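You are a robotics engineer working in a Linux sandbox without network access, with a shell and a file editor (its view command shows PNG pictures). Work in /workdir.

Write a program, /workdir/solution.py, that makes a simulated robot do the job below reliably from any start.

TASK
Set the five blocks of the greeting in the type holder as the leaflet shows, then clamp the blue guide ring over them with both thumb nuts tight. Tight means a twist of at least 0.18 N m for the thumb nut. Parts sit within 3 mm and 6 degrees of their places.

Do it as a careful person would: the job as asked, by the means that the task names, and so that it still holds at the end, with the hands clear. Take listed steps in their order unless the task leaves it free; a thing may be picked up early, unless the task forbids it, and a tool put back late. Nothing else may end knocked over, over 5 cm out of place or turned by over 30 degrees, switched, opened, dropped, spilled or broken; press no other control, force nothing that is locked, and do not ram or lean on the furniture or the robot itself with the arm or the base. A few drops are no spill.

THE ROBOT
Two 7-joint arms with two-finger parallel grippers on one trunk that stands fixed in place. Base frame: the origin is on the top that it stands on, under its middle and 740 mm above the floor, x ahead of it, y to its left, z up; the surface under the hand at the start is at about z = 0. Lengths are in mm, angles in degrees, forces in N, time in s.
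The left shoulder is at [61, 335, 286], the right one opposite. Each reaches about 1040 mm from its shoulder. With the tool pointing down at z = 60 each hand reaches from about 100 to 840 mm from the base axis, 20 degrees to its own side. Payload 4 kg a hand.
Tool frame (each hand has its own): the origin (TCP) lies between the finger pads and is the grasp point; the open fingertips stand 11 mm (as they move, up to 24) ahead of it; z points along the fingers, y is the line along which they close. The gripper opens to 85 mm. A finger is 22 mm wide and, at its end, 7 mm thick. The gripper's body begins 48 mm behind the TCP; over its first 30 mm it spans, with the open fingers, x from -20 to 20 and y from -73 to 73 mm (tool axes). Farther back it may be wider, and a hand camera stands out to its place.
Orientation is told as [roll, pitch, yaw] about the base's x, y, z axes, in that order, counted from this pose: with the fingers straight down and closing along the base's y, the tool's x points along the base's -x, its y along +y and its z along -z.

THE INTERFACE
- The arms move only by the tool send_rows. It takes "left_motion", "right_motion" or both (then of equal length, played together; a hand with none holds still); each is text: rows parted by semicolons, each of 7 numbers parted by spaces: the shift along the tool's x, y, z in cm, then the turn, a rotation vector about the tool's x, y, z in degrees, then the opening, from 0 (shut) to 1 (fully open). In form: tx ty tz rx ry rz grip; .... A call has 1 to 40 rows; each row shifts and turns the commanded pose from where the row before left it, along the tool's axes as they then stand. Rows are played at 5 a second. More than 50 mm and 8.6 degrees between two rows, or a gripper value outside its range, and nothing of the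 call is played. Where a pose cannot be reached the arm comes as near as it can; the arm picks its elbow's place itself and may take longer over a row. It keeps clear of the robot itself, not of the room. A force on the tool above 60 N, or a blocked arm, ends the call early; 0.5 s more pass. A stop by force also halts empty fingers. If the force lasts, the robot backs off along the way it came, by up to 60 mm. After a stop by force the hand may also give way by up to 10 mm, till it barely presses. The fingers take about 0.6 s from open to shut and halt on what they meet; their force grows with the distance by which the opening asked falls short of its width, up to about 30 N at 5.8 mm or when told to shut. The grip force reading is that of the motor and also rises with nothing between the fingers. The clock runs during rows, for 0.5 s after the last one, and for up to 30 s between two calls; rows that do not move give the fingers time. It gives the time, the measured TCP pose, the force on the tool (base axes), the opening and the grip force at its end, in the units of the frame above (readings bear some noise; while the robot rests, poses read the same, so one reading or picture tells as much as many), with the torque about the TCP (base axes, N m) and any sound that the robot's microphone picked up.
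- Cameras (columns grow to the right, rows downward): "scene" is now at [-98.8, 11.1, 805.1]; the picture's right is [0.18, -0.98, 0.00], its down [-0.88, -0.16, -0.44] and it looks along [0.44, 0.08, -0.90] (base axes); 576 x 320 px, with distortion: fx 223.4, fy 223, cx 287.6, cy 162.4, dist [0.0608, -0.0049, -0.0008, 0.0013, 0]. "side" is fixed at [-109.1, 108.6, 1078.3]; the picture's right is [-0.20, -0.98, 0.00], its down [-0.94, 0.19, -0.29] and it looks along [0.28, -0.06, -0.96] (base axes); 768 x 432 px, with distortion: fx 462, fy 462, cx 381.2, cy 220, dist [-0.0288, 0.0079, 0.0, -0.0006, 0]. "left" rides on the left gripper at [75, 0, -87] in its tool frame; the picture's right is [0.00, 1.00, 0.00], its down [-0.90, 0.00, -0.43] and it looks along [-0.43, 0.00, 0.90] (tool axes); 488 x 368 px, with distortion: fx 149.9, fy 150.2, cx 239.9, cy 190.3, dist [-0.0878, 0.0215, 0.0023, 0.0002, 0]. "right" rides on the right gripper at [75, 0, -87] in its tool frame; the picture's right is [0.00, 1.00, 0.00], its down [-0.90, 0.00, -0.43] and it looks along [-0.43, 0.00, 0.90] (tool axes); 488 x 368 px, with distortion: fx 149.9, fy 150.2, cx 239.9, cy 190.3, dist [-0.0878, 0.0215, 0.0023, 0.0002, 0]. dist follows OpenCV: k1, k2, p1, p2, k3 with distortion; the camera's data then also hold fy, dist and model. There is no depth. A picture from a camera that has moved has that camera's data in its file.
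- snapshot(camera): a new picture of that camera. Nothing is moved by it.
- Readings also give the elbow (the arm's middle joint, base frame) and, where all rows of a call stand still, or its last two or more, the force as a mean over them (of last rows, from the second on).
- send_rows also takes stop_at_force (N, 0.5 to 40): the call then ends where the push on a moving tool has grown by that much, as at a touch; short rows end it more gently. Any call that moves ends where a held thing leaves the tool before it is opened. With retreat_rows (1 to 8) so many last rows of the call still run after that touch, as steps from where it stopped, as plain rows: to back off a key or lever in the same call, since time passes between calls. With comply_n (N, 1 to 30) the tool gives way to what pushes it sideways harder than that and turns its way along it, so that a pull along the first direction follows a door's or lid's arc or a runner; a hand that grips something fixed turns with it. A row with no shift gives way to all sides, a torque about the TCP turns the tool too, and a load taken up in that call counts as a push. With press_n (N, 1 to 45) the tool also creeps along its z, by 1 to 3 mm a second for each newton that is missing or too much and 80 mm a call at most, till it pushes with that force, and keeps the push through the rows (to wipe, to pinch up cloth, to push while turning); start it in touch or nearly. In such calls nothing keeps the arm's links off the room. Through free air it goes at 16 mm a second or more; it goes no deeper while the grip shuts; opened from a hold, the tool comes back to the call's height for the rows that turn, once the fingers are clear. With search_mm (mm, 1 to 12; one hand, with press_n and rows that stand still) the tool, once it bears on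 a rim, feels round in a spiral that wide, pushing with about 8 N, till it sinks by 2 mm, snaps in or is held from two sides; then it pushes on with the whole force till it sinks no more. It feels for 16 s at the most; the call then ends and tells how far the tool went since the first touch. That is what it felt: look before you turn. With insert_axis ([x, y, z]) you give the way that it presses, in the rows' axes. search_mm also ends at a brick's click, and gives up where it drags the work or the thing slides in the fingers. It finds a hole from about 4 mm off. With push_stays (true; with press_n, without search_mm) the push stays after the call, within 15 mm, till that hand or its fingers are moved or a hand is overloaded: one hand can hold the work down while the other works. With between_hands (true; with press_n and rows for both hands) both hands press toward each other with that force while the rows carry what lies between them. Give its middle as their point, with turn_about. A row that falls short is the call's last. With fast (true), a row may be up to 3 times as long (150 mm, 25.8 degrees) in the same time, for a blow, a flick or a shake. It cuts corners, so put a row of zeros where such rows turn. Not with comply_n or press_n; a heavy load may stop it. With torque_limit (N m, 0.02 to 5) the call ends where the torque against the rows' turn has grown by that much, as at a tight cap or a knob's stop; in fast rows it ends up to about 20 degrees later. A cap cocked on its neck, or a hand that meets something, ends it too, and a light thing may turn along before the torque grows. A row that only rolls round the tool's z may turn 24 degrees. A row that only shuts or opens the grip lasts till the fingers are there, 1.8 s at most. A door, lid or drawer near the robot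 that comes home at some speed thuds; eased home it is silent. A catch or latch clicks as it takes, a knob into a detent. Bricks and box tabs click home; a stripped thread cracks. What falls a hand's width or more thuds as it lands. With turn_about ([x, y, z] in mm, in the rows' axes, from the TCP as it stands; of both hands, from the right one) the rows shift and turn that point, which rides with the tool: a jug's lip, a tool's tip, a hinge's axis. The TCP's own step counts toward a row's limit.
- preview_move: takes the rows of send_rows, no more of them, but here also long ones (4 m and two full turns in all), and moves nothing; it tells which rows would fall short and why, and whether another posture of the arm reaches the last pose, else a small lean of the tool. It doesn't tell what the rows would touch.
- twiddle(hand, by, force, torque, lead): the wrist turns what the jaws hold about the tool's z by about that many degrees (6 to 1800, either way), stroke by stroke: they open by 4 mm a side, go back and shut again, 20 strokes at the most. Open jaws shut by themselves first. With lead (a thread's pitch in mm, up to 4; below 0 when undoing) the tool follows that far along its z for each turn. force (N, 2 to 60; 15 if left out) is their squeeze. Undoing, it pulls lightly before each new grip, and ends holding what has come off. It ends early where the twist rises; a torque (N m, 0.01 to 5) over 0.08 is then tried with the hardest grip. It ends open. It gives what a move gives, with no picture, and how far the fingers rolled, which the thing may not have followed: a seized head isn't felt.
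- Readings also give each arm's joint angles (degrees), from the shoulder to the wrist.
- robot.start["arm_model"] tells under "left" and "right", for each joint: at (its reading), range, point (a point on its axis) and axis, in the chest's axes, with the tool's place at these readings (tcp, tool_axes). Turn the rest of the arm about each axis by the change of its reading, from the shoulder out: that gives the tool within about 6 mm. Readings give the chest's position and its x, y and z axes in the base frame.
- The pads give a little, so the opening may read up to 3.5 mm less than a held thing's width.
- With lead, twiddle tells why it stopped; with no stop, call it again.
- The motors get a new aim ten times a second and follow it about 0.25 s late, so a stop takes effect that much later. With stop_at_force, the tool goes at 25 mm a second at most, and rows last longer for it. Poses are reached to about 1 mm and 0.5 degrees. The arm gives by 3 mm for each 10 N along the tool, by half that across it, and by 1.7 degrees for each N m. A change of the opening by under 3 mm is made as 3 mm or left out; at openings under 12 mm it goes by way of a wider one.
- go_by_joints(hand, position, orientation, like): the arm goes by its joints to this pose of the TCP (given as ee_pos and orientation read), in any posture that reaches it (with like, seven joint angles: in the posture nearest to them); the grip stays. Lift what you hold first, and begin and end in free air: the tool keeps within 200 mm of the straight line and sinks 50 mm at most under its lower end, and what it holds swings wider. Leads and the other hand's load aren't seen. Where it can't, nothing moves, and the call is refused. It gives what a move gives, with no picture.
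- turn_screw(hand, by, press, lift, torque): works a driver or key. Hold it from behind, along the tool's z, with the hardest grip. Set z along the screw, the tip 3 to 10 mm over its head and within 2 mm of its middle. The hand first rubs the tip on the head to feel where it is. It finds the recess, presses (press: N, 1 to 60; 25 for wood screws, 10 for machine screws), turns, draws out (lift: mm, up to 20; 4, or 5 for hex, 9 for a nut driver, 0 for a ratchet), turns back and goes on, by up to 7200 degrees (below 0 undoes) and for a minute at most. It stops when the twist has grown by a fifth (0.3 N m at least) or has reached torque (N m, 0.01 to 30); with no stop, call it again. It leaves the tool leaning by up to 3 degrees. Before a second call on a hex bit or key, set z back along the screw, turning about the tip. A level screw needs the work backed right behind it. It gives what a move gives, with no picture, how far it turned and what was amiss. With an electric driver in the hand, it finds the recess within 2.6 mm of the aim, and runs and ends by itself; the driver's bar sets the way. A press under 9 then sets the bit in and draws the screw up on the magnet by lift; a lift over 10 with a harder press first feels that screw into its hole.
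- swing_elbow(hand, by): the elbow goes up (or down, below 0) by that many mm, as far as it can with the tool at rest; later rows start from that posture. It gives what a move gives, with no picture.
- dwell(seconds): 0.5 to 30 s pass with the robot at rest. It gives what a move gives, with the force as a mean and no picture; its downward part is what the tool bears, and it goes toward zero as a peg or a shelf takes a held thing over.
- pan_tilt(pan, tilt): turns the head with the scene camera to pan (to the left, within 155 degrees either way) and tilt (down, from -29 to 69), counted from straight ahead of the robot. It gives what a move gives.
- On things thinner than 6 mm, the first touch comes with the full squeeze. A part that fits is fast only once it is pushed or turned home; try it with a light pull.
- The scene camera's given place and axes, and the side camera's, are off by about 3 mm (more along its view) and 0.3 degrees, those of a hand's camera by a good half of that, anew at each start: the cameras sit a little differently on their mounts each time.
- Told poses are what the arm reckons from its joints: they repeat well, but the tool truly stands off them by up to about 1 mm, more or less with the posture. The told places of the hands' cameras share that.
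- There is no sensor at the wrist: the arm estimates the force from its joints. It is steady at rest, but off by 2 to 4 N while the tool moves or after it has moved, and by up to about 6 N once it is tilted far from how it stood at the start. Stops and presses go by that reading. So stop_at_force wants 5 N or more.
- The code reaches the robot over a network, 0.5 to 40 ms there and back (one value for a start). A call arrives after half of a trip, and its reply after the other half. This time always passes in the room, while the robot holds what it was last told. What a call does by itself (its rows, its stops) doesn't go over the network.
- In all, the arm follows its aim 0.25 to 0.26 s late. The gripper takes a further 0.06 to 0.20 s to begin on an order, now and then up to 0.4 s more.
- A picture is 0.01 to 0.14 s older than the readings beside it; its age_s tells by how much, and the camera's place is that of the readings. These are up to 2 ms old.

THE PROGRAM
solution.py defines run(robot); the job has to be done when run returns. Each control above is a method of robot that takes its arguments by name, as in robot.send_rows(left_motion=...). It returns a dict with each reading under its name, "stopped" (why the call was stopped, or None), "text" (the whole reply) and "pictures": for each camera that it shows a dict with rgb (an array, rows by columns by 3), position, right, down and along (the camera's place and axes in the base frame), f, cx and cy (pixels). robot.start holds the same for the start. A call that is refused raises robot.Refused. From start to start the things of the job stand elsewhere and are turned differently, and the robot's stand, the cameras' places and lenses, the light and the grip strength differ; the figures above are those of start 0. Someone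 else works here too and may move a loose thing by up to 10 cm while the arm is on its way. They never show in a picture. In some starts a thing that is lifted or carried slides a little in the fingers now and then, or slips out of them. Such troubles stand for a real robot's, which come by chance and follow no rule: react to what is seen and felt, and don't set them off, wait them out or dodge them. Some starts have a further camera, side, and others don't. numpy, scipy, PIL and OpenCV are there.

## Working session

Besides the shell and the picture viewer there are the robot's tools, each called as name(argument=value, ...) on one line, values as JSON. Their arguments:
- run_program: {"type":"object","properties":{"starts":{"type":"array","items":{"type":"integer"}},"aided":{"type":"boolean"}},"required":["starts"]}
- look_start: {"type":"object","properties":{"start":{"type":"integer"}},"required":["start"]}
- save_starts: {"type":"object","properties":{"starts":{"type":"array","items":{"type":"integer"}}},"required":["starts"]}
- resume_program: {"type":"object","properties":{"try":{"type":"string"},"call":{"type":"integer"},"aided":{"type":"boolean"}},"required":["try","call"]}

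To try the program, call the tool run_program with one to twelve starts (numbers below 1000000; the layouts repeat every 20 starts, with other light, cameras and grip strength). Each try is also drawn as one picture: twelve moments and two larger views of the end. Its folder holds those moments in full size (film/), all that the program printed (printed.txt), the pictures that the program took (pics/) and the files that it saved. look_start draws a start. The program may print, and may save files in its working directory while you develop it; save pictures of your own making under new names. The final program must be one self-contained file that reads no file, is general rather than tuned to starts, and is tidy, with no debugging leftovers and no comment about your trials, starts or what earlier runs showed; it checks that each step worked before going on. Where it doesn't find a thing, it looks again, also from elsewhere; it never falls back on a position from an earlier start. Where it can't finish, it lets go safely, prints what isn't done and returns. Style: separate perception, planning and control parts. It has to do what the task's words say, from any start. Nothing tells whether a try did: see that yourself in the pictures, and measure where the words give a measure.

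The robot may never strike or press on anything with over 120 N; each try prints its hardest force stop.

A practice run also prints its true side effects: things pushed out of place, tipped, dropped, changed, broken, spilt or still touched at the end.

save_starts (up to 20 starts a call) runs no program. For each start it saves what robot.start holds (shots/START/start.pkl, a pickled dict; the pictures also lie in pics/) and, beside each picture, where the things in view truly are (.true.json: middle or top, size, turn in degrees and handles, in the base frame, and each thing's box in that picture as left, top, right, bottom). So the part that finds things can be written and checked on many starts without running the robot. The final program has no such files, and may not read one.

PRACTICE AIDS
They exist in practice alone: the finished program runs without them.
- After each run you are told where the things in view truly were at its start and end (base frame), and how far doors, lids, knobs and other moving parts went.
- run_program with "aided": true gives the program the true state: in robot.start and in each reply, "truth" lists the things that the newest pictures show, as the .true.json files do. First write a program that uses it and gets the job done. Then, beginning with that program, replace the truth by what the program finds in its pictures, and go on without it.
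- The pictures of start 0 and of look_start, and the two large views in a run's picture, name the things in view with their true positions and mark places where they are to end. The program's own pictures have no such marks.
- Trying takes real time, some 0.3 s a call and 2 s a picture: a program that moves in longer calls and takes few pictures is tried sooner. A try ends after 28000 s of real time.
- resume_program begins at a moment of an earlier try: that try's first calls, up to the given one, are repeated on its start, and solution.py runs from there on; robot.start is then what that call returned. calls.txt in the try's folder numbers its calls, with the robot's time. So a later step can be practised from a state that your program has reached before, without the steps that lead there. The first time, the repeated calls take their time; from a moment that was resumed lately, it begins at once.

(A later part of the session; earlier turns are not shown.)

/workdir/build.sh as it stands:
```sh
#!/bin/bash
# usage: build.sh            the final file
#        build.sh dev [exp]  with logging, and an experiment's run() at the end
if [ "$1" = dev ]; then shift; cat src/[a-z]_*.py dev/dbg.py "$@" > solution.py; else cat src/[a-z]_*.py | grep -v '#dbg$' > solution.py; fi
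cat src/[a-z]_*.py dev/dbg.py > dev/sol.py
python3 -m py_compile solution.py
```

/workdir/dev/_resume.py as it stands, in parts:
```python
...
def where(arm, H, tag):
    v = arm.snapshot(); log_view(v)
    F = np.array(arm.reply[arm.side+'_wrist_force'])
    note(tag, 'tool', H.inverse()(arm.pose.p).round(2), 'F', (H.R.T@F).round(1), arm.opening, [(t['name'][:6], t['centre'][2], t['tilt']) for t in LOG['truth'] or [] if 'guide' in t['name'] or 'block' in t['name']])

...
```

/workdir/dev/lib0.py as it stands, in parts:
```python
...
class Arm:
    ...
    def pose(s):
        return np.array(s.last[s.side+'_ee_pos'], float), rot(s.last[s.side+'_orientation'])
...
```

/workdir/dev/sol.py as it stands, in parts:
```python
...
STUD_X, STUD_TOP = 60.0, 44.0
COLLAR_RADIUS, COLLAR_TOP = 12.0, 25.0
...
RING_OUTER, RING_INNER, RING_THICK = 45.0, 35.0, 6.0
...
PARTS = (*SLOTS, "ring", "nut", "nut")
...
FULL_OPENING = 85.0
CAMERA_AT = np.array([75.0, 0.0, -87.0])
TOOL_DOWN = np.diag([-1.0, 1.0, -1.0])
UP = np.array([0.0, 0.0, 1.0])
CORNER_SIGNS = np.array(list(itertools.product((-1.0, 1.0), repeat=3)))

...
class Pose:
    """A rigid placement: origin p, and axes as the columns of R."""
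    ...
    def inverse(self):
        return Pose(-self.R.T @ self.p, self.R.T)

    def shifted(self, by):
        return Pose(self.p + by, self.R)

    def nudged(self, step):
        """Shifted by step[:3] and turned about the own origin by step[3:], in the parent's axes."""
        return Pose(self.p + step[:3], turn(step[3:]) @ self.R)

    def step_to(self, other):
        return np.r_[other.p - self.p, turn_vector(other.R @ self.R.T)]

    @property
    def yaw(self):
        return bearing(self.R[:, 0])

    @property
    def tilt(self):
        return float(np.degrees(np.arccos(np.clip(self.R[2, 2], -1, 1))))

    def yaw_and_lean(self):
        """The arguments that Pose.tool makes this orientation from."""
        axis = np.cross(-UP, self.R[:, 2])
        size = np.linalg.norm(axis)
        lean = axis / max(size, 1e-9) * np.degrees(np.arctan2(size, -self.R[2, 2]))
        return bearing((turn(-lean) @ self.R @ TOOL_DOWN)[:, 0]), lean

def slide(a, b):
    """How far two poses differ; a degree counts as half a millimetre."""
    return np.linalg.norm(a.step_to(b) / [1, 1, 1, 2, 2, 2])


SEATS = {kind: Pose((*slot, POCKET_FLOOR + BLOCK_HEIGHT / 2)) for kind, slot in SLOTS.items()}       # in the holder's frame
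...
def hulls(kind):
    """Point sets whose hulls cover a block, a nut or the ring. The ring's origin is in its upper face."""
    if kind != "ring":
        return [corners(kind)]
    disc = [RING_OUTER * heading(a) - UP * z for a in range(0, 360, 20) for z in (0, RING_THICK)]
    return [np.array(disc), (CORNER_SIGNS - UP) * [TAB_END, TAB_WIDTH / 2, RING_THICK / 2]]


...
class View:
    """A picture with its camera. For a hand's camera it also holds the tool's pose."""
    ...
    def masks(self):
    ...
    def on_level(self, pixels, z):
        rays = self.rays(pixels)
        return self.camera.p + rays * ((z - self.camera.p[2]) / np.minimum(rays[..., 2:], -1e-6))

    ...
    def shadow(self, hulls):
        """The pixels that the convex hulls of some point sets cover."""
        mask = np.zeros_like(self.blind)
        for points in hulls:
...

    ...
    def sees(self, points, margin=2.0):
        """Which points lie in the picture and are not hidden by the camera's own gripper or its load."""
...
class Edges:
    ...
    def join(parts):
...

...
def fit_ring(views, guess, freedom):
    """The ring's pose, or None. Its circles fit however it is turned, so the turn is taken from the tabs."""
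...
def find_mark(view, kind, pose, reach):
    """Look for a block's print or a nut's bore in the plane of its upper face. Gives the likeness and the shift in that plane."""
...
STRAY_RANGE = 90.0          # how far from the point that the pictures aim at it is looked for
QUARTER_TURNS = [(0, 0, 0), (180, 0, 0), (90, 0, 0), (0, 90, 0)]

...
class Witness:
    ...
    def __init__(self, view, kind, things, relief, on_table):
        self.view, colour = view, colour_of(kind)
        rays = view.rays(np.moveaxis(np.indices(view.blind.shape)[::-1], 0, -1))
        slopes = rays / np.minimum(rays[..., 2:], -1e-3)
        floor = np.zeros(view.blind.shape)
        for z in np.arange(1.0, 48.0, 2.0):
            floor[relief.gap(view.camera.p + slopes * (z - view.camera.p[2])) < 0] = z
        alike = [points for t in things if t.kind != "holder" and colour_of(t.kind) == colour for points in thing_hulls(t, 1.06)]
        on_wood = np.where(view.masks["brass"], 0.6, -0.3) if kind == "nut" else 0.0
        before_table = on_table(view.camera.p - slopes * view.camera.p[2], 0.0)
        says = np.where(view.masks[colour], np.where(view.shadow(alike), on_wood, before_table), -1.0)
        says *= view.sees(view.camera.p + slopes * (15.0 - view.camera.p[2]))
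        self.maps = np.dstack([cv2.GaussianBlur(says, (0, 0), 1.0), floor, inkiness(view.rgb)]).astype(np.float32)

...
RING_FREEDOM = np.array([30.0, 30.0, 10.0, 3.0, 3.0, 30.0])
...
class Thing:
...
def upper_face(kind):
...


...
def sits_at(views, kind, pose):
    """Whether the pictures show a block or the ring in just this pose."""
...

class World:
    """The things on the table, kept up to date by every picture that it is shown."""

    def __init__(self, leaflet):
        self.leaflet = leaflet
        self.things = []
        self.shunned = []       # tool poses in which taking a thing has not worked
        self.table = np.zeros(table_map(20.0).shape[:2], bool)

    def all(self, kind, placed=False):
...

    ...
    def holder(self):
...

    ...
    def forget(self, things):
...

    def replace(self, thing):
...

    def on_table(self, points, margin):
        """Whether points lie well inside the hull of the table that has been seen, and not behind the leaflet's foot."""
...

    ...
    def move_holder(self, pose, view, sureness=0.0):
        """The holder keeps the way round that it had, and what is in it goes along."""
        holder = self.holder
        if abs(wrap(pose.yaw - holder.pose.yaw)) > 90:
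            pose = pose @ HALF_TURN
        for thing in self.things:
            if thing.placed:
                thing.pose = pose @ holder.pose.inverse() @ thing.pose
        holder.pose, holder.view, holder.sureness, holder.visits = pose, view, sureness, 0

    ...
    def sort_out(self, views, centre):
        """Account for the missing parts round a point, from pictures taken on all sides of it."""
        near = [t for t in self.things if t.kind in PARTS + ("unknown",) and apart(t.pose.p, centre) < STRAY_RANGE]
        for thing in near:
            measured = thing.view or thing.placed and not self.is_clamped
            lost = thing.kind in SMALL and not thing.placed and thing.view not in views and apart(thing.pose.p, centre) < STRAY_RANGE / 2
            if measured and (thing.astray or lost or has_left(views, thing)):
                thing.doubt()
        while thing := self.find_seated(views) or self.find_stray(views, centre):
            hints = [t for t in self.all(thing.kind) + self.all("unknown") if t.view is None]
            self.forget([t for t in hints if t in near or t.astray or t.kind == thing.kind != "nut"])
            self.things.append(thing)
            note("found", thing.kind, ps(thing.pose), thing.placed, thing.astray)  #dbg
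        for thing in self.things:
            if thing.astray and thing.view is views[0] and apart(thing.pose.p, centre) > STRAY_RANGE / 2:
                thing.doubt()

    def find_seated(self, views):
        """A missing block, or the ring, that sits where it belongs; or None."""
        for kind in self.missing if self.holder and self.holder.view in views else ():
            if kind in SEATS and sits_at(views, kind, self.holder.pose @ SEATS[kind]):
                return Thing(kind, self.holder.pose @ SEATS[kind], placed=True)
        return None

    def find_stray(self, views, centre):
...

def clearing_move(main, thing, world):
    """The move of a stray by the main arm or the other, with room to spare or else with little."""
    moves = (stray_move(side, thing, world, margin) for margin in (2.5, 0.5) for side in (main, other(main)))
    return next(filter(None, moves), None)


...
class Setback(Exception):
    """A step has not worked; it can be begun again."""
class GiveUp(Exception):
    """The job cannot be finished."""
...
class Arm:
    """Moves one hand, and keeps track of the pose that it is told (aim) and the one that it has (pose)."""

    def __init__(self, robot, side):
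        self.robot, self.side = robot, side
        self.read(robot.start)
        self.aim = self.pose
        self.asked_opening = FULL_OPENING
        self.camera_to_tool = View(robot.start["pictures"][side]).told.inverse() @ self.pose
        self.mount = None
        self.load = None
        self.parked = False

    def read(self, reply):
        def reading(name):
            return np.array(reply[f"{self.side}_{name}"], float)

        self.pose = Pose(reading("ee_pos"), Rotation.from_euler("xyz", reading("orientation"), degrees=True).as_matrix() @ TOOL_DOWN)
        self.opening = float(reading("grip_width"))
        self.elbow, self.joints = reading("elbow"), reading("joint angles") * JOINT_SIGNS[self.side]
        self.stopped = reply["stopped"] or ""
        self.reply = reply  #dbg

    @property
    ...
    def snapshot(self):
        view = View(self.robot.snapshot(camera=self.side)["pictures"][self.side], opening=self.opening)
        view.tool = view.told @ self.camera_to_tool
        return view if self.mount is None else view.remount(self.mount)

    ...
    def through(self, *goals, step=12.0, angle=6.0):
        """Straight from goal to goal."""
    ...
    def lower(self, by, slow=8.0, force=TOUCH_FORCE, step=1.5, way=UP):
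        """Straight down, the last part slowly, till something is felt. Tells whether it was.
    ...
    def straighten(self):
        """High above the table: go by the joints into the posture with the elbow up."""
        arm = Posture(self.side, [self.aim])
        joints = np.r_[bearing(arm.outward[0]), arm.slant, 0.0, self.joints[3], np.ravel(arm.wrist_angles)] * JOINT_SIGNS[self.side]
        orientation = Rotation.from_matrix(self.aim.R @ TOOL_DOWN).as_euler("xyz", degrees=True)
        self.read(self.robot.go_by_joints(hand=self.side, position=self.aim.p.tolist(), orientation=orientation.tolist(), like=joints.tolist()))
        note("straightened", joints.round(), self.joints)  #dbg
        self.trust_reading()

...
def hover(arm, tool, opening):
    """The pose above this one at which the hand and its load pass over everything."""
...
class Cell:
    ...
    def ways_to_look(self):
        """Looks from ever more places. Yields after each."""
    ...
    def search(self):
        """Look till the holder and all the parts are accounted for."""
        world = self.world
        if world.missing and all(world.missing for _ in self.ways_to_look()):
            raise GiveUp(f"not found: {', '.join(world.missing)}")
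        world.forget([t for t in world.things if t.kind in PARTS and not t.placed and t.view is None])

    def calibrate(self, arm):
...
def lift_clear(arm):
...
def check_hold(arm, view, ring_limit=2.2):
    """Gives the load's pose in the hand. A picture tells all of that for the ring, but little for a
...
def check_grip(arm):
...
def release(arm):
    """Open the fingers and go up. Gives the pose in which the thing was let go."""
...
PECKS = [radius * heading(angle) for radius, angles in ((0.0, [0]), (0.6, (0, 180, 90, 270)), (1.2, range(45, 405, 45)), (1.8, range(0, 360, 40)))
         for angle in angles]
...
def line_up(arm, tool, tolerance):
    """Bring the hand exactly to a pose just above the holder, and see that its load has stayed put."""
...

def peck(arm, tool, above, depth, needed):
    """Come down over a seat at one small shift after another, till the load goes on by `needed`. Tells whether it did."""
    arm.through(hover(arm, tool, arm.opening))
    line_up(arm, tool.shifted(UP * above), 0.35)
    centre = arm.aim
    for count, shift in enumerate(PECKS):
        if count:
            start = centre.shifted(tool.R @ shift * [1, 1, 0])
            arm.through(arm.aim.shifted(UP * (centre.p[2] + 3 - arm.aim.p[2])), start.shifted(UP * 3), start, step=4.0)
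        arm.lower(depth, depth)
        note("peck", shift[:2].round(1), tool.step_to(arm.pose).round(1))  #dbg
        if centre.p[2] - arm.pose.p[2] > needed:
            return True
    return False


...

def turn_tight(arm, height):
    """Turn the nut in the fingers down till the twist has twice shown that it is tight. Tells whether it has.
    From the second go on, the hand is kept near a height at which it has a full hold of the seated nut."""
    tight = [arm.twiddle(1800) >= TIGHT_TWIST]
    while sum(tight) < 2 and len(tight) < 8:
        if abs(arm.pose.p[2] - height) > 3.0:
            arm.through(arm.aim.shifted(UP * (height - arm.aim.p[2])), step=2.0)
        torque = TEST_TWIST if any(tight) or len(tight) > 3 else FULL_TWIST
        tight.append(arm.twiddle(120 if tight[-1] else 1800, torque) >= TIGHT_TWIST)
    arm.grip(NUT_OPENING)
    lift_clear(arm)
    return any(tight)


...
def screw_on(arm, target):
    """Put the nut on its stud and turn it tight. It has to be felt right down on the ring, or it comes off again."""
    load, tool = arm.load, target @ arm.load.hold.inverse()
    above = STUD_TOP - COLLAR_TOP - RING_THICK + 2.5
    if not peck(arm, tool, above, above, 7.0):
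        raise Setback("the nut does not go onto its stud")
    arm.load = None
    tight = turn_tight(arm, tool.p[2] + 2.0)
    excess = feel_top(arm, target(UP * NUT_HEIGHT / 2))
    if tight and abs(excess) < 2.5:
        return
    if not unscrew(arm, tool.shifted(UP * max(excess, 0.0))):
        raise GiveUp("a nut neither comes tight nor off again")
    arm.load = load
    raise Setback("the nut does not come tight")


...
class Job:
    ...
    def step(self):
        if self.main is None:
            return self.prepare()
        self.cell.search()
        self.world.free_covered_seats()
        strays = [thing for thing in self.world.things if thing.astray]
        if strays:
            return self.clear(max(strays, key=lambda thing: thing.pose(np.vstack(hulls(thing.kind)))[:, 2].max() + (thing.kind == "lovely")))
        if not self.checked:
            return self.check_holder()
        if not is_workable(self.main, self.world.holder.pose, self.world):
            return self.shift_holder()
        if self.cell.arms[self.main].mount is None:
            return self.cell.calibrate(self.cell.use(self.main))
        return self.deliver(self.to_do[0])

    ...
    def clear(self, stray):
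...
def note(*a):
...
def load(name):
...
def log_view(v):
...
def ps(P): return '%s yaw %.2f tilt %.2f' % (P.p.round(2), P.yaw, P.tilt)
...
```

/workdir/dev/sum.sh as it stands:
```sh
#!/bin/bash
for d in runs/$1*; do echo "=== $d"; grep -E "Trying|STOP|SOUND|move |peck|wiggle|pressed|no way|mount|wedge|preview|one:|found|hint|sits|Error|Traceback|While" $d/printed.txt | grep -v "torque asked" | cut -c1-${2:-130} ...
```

```bash
cd /workdir && python3 - <<'E'
import re
def sub(path, old, new, count=1):
    s=open(path).read()
    assert s.count(old)>=1, (path, old)
    open(path,'w').write(s.replace(old,new,count))

# 1. reading bias
sub('src/m_arm.py','''    """Moves one hand, and keeps track of the pose that it is told (aim) and the one that it has (pose)."""

    def __init__(self, robot, side):
        self.robot, self.side = robot, side
        self.read(robot.start)
        self.aim = self.pose
        self.asked_opening = FULL_OPENING
        self.camera_to_tool = View(robot.start["pictures"][side]).told.inverse() @ self.pose
        self.mount = None
''','''    """Moves one hand, and keeps track of the pose that it is told (aim) and the one that it has (pose).
    The camera's told place has the TCP a little off its reading (bias); sideways, the camera's is what counts."""

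    def __init__(self, robot, side):
        self.robot, self.side = robot, side
        self.bias = np.zeros(3)
        self.read(robot.start)
        camera = View(robot.start["pictures"][side]).told
        self.bias = camera.p - self.pose(CAMERA_AT)
        self.camera_to_tool = camera.inverse() @ self.pose.shifted(self.bias)
        self.read(robot.start)
        self.aim = self.pose
        self.asked_opening = FULL_OPENING
        self.mount = None
''')
sub('src/m_arm.py','''        self.pose = Pose(reading("ee_pos"), Rotation.from_euler("xyz", reading("orientation"), degrees=True).as_matrix() @ TOOL_DOWN)
''','''        turned = Rotation.from_euler("xyz", reading("orientation"), degrees=True).as_matrix()
        self.pose = Pose(reading("ee_pos") + self.bias * SIDEWAYS, turned @ TOOL_DOWN)
''')
sub('src/m_arm.py','''        view = View(self.robot.snapshot(camera=self.side)["pictures"][self.side], opening=self.opening)
        view.tool = view.told @ self.camera_to_tool
''','''        reply = self.robot.snapshot(camera=self.side)
        view = View(reply["pictures"][self.side], opening=self.opening)
        view.tool = (view.told @ self.camera_to_tool).shifted(-UP * self.bias[2])
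        self.read(reply)
        self.bias = self.bias + 0.25 * (view.tool.p - self.pose.p)
        note("bias", self.bias, view.tool.p - self.pose.p)  #dbg
''')
sub('src/m_arm.py','''        self.read(self.robot.go_by_joints(hand=self.side, position=self.aim.p.tolist(), orientation=orientation.tolist(), like=joints.tolist()))
''','''        position = self.aim.p - self.bias * SIDEWAYS
        self.read(self.robot.go_by_joints(hand=self.side, position=position.tolist(), orientation=orientation.tolist(), like=joints.tolist()))
''')
sub('src/a_base.py','''UP = np.array([0.0, 0.0, 1.0])
''','''UP, SIDEWAYS = np.array([0.0, 0.0, 1.0]), np.array([1.0, 1.0, 0.0])
''')

# 2. ring
s=open('src/o_skills.py').read()
a=s.index('def peck('); b=s.index('def turn_tight(')
s=s[:a]+'''def ring_height(arm):
    """How high a picture shows the held ring's underside at the higher of its two holes."""
    check_grip(arm)
    view = arm.snapshot()
    log_view(view)  #dbg
    holes = (view.tool @ check_hold(arm, view, 8.0))([(x, 0, -RING_THICK) for x in (STUD_X, -STUD_X)])
    note("holes", holes[:, 2].round(1), arm.reply[arm.side + "_wrist_force"])  #dbg
    return holes[:, 2].max()


def dip_ring(arm, target):
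    """Bring the ring's holes a little way onto the studs. Tells whether both went on.
    A ring that misses turns in the fingers before the touch is felt, so a picture has to tell."""
    tool = target @ arm.load.hold.inverse()
    arm.through(hover(arm, tool, arm.opening))
    line_up(arm, tool.shifted(UP * (STUD_TOP - COLLAR_TOP + 2.5)), 0.35)
    arm.lower(6.5)
    return ring_height(arm) < STUD_TOP - 2.0


def seat_ring(arm, target):
    gripped = arm.load.hold
    for shift in PECKS[:13]:
        if dip_ring(arm, target @ Pose(shift)):
            arm.lower(STUD_TOP - COLLAR_TOP - 2.0, 20.0)
            if ring_height(arm) < COLLAR_TOP + 2.5:
                release(arm)
                return
        lift_clear(arm)
        arm.load.hold = check_hold(arm, arm.snapshot(), 8.0)
        if slide(gripped, arm.load.hold) > 8.0:
            break
    raise Setback("the ring does not go onto the studs")


def start_nut(arm, tool):
    """Come down over a stud at one small shift after another, till the nut goes on."""
    above = STUD_TOP - COLLAR_TOP - RING_THICK + 2.5
    arm.through(hover(arm, tool, arm.opening))
    line_up(arm, tool.shifted(UP * above), 0.35)
    centre = arm.aim
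    for count, shift in enumerate(PECKS):
        if count:
            start = centre.shifted(shift)
            arm.through(arm.aim.shifted(UP * (centre.p[2] + 3 - arm.aim.p[2])), start.shifted(UP * 3), start, step=4.0)
        arm.lower(above, above)
        note("peck", shift[:2].round(1), tool.step_to(arm.pose).round(1))  #dbg
        if centre.p[2] - arm.pose.p[2] > 7.0:
            return
    raise Setback("the nut does not go onto its stud")


'''+s[b:]
s=s.replace('''    above = STUD_TOP - COLLAR_TOP - RING_THICK + 2.5
    if not peck(arm, tool, above, above, 7.0):
        raise Setback("the nut does not go onto its stud")
    arm.load = None
''','''    start_nut(arm, tool)
    arm.load = None
''')
open('src/o_skills.py','w').write(s)

# 3. search
sub('src/e_world.py','''class World:
''','''def find_displaced(views, kind, seat):
    """The pose of a block or the ring that has moved a little from its seat, or None."""
    if kind == "ring":
        return fit_ring(views, seat, RING_FREEDOM)
    marks = [find_mark(view, kind, seat, 8.0) for view in views if view.sees(seat(upper_face(kind))).all()]
    shifts = np.array([shift for likeness, shift in marks if likeness > 0.65])
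    note("displaced", kind, [(round(likeness, 2), shift[:2].round(1).tolist()) for likeness, shift in marks])  #dbg
    return seat @ Pose(shifts.mean(0)) if len(shifts) > max(1, len(marks) / 2) and np.ptp(shifts, axis=0).max() < 2.5 else None


class World:
''')
sub('src/e_world.py','''    @property
    def is_clamped(self):''','''    @property
    def strays(self):
        """Those that have."""
        return [t for t in self.things if t.astray and t.view]

    @property
    def is_clamped(self):''')
sub('src/e_world.py','''        for thing in self.things:
            if thing.placed and thing.kind in ("lovely", "ring") and set(self.to_do) & set(PARTS[:PARTS.index(thing.kind)]):
''','''        out = set(self.to_do) - set(self.missing)
        for thing in self.things:
            if thing.placed and thing.kind in ("lovely", "ring") and out & set(PARTS[:PARTS.index(thing.kind)]):
''')
sub('src/e_world.py','''        """Account for the missing parts round a point, from pictures taken on all sides of it."""''',
'''        """Account for the missing parts round a point, from pictures taken on all sides of it.
        A stray ring hides what is under it, so that waits till the ring is away."""''')
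sub('src/e_world.py','''            note("found", thing.kind, ps(thing.pose), thing.placed, thing.astray)  #dbg
''','''            note("found", thing.kind, ps(thing.pose), thing.placed, thing.astray)  #dbg
            if thing.kind == "ring" and thing.astray:
                break
''')
sub('src/e_world.py','''        """A missing block, or the ring, that sits where it belongs; or None."""
        for kind in self.missing if self.holder and self.holder.view in views else ():
            if kind in SEATS and sits_at(views, kind, self.holder.pose @ SEATS[kind]):
                return Thing(kind, self.holder.pose @ SEATS[kind], placed=True)
        return None
''','''        """A missing block, or the ring, that sits where it belongs or close to that; or None."""
        shown = self.holder and self.holder.view in views
        for kind in (kind for kind in self.missing if shown and kind in SEATS):
            seat = self.holder.pose @ SEATS[kind]
            if sits_at(views, kind, seat):
                return Thing(kind, seat, placed=True)
            if pose := find_displaced(views, kind, seat):
                return Thing(kind, pose, views[0], astray=True)
        return None
''')
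sub('src/n_cell.py','''        """Look till the holder and all the parts are accounted for."""
        world = self.world
        if world.missing and all(world.missing for _ in self.ways_to_look()):
            raise GiveUp(f"not found: {', '.join(world.missing)}")
        world.forget([t for t in world.things if t.kind in PARTS and not t.placed and t.view is None])
''','''        """Look till the holder and all the parts are accounted for. A stray is cleared first, as it may hide the rest."""
        world = self.world

        def suffices():
            return not world.missing or world.strays and "holder" not in world.missing

        if not suffices() and not any(suffices() for _ in self.ways_to_look()):
            raise GiveUp(f"not found: {', '.join(world.missing)}")
        if not world.missing:
            world.forget([t for t in world.things if t.kind in PARTS and not t.placed and t.view is None])
''')
sub('src/z_job.py','''        strays = [thing for thing in self.world.things if thing.astray]
        if strays:
            return self.clear(max(strays, key=lambda thing: thing.pose(np.vstack(hulls(thing.kind)))[:, 2].max() + (thing.kind == "lovely")))
''','''        if self.world.strays:
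            return self.clear(max(self.world.strays, key=urgency))
''')
sub('src/g_grasp.py','''def clearing_move(main, thing, world):''','''def urgency(stray):
    """The topmost stray goes first; of the set type, the middle row."""
    return stray.pose(np.vstack(hulls(stray.kind)))[:, 2].max() + (stray.kind == "lovely")


def clearing_move(main, thing, world):''')
sub('src/d_stray.py','''        before_table = on_table(view.camera.p - slopes * view.camera.p[2], 0.0)
        says = np.where(view.masks[colour], np.where(view.shadow(alike), on_wood, before_table), -1.0)
''','''        patches = ndimage.label(view.masks[colour])[0]
        may_be_part = (np.bincount(patches.ravel())[patches] < LARGEST_HEAP) & on_table(view.camera.p - slopes * view.camera.p[2], 0.0)
        says = np.where(view.masks[colour], np.where(view.shadow(alike), on_wood, may_be_part), -1.0)
''')
sub('src/d_stray.py','''QUARTER_TURNS =''','''LARGEST_HEAP = 14000        # pixels; a larger patch of one colour is the floor
QUARTER_TURNS =''')
E
grep -n "\[1, 1, 0\]" src/*.py | cut -c1-170; grep -n "SAFE_HEIGHT =" src/*.py; ./build.sh dev
cat > dev/t32.py <<'E'
from sol import *
import glob
# the largest warm / blue patches in logged close views
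import random
rows=[]
for d in ['022_start21','022_start25','022_start19','021_start18']:
    for f in sorted(glob.glob(f'runs/{d}/v*.pkl'))[::3]:
        v=load(f); 
        if v.tool is None: continue
        r=[]
        for c in ('warm','blue'):
            p=ndimage.label(v.masks[c])[0]; b=np.bincount(p.ravel()); b[0]=0
            k=b.argmax(); px=np.argwhere(p==k)[:,::-1].mean(0)
            r.append((int(b[k]), v.on_level(px,0).round()[:2].tolist()))
        rows.append((d,f[-9:],r))
print(np.sort([r[2][0][0] for r in rows])[::4])
print(np.sort([r[2][1][0] for r in rows])[::4])
for n in (1306,1309,1313,1317,1330):
    v=load(f'runs/022_start21/v{n}.pkl'); p=ndimage.label(v.masks['warm'])[0]; print(np.sort(np.bincount(p.ravel())[1:])[::-1][:4])
E
python3 dev/t32.py
```

```text
src/d_stray.py:135:        points = self.centre * [1, 1, 0] + self.random.uniform((-STRAY_RANGE, -STRAY_RANGE, 0), (STRAY_RANGE, STRAY_RANGE, 55), (300, 300, 3))
src/f_plan.py:66:        self.outward = way * [1, 1, 0] / self.radius[:, None]
src/f_plan.py:115:    return pose.shifted(radius * heading(azimuth) + WRIST_TO_TCP * pose.R[:, 2] * [1, 1, 0])
src/f_plan.py:225:        pose = Pose.tool(point * [1, 1, 0], turned + azimuth - 180.0, lean * heading(azimuth + 90))
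src/g_grasp.py:256:               for target in lying_poses(kind, grasp.up, pose.p * [1, 1, 0]))
src/f_plan.py:10:SAFE_HEIGHT = 54.0          # everything on the table is lower than this
[  321   673   873   983  1205  1314  1464  1632  1678  1783  1830  1900  1952  1979  2029  2049  2086  2164  2209  2248  2286  2330  2376  2418  2443  2448  2475  2483  2510  2552  2641  2703  2762
  2810  2921  2974  2984  3090  3125  3141  3156  3246  3294  3385  3458  3630  3696  3959  4147  5346  6619 24803 53447 81495]
[   0    0    0    0    0   40   70  252  329  354  513  637  816  909 1138 1309 1396 1478 1636 2461 3091 3640 3834 3982 4006 4031 4036 4050 4063 4077 4147 4216 4253 4291 4346 4552 4645 4700 4785
 4927 4971 5019 5114 5161 5429 5518 5579 5632 5671 5994 6107 6567 7076 8448]
[23742 17468  8405  1353]
[7079 5587 3558 3008]
[52724  2294  1309  1294]
[50072 28158  1674   439]
[26990 10769  6213  1925]
```

```bash
cd /workdir && sed -i 's/\* \[1, 1, 0\]/* SIDEWAYS/' src/d_stray.py src/f_plan.py src/g_grasp.py && sed -i 's/^LARGEST_HEAP = 14000 /LARGEST_HEAP = 10000 /' src/d_stray.py && ./build.sh dev && cp -r src backup/src_$(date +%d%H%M) && sed -i 's/peck|wiggle/peck|holes|displaced/' dev/sum.sh
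```

```text
(no output)
```

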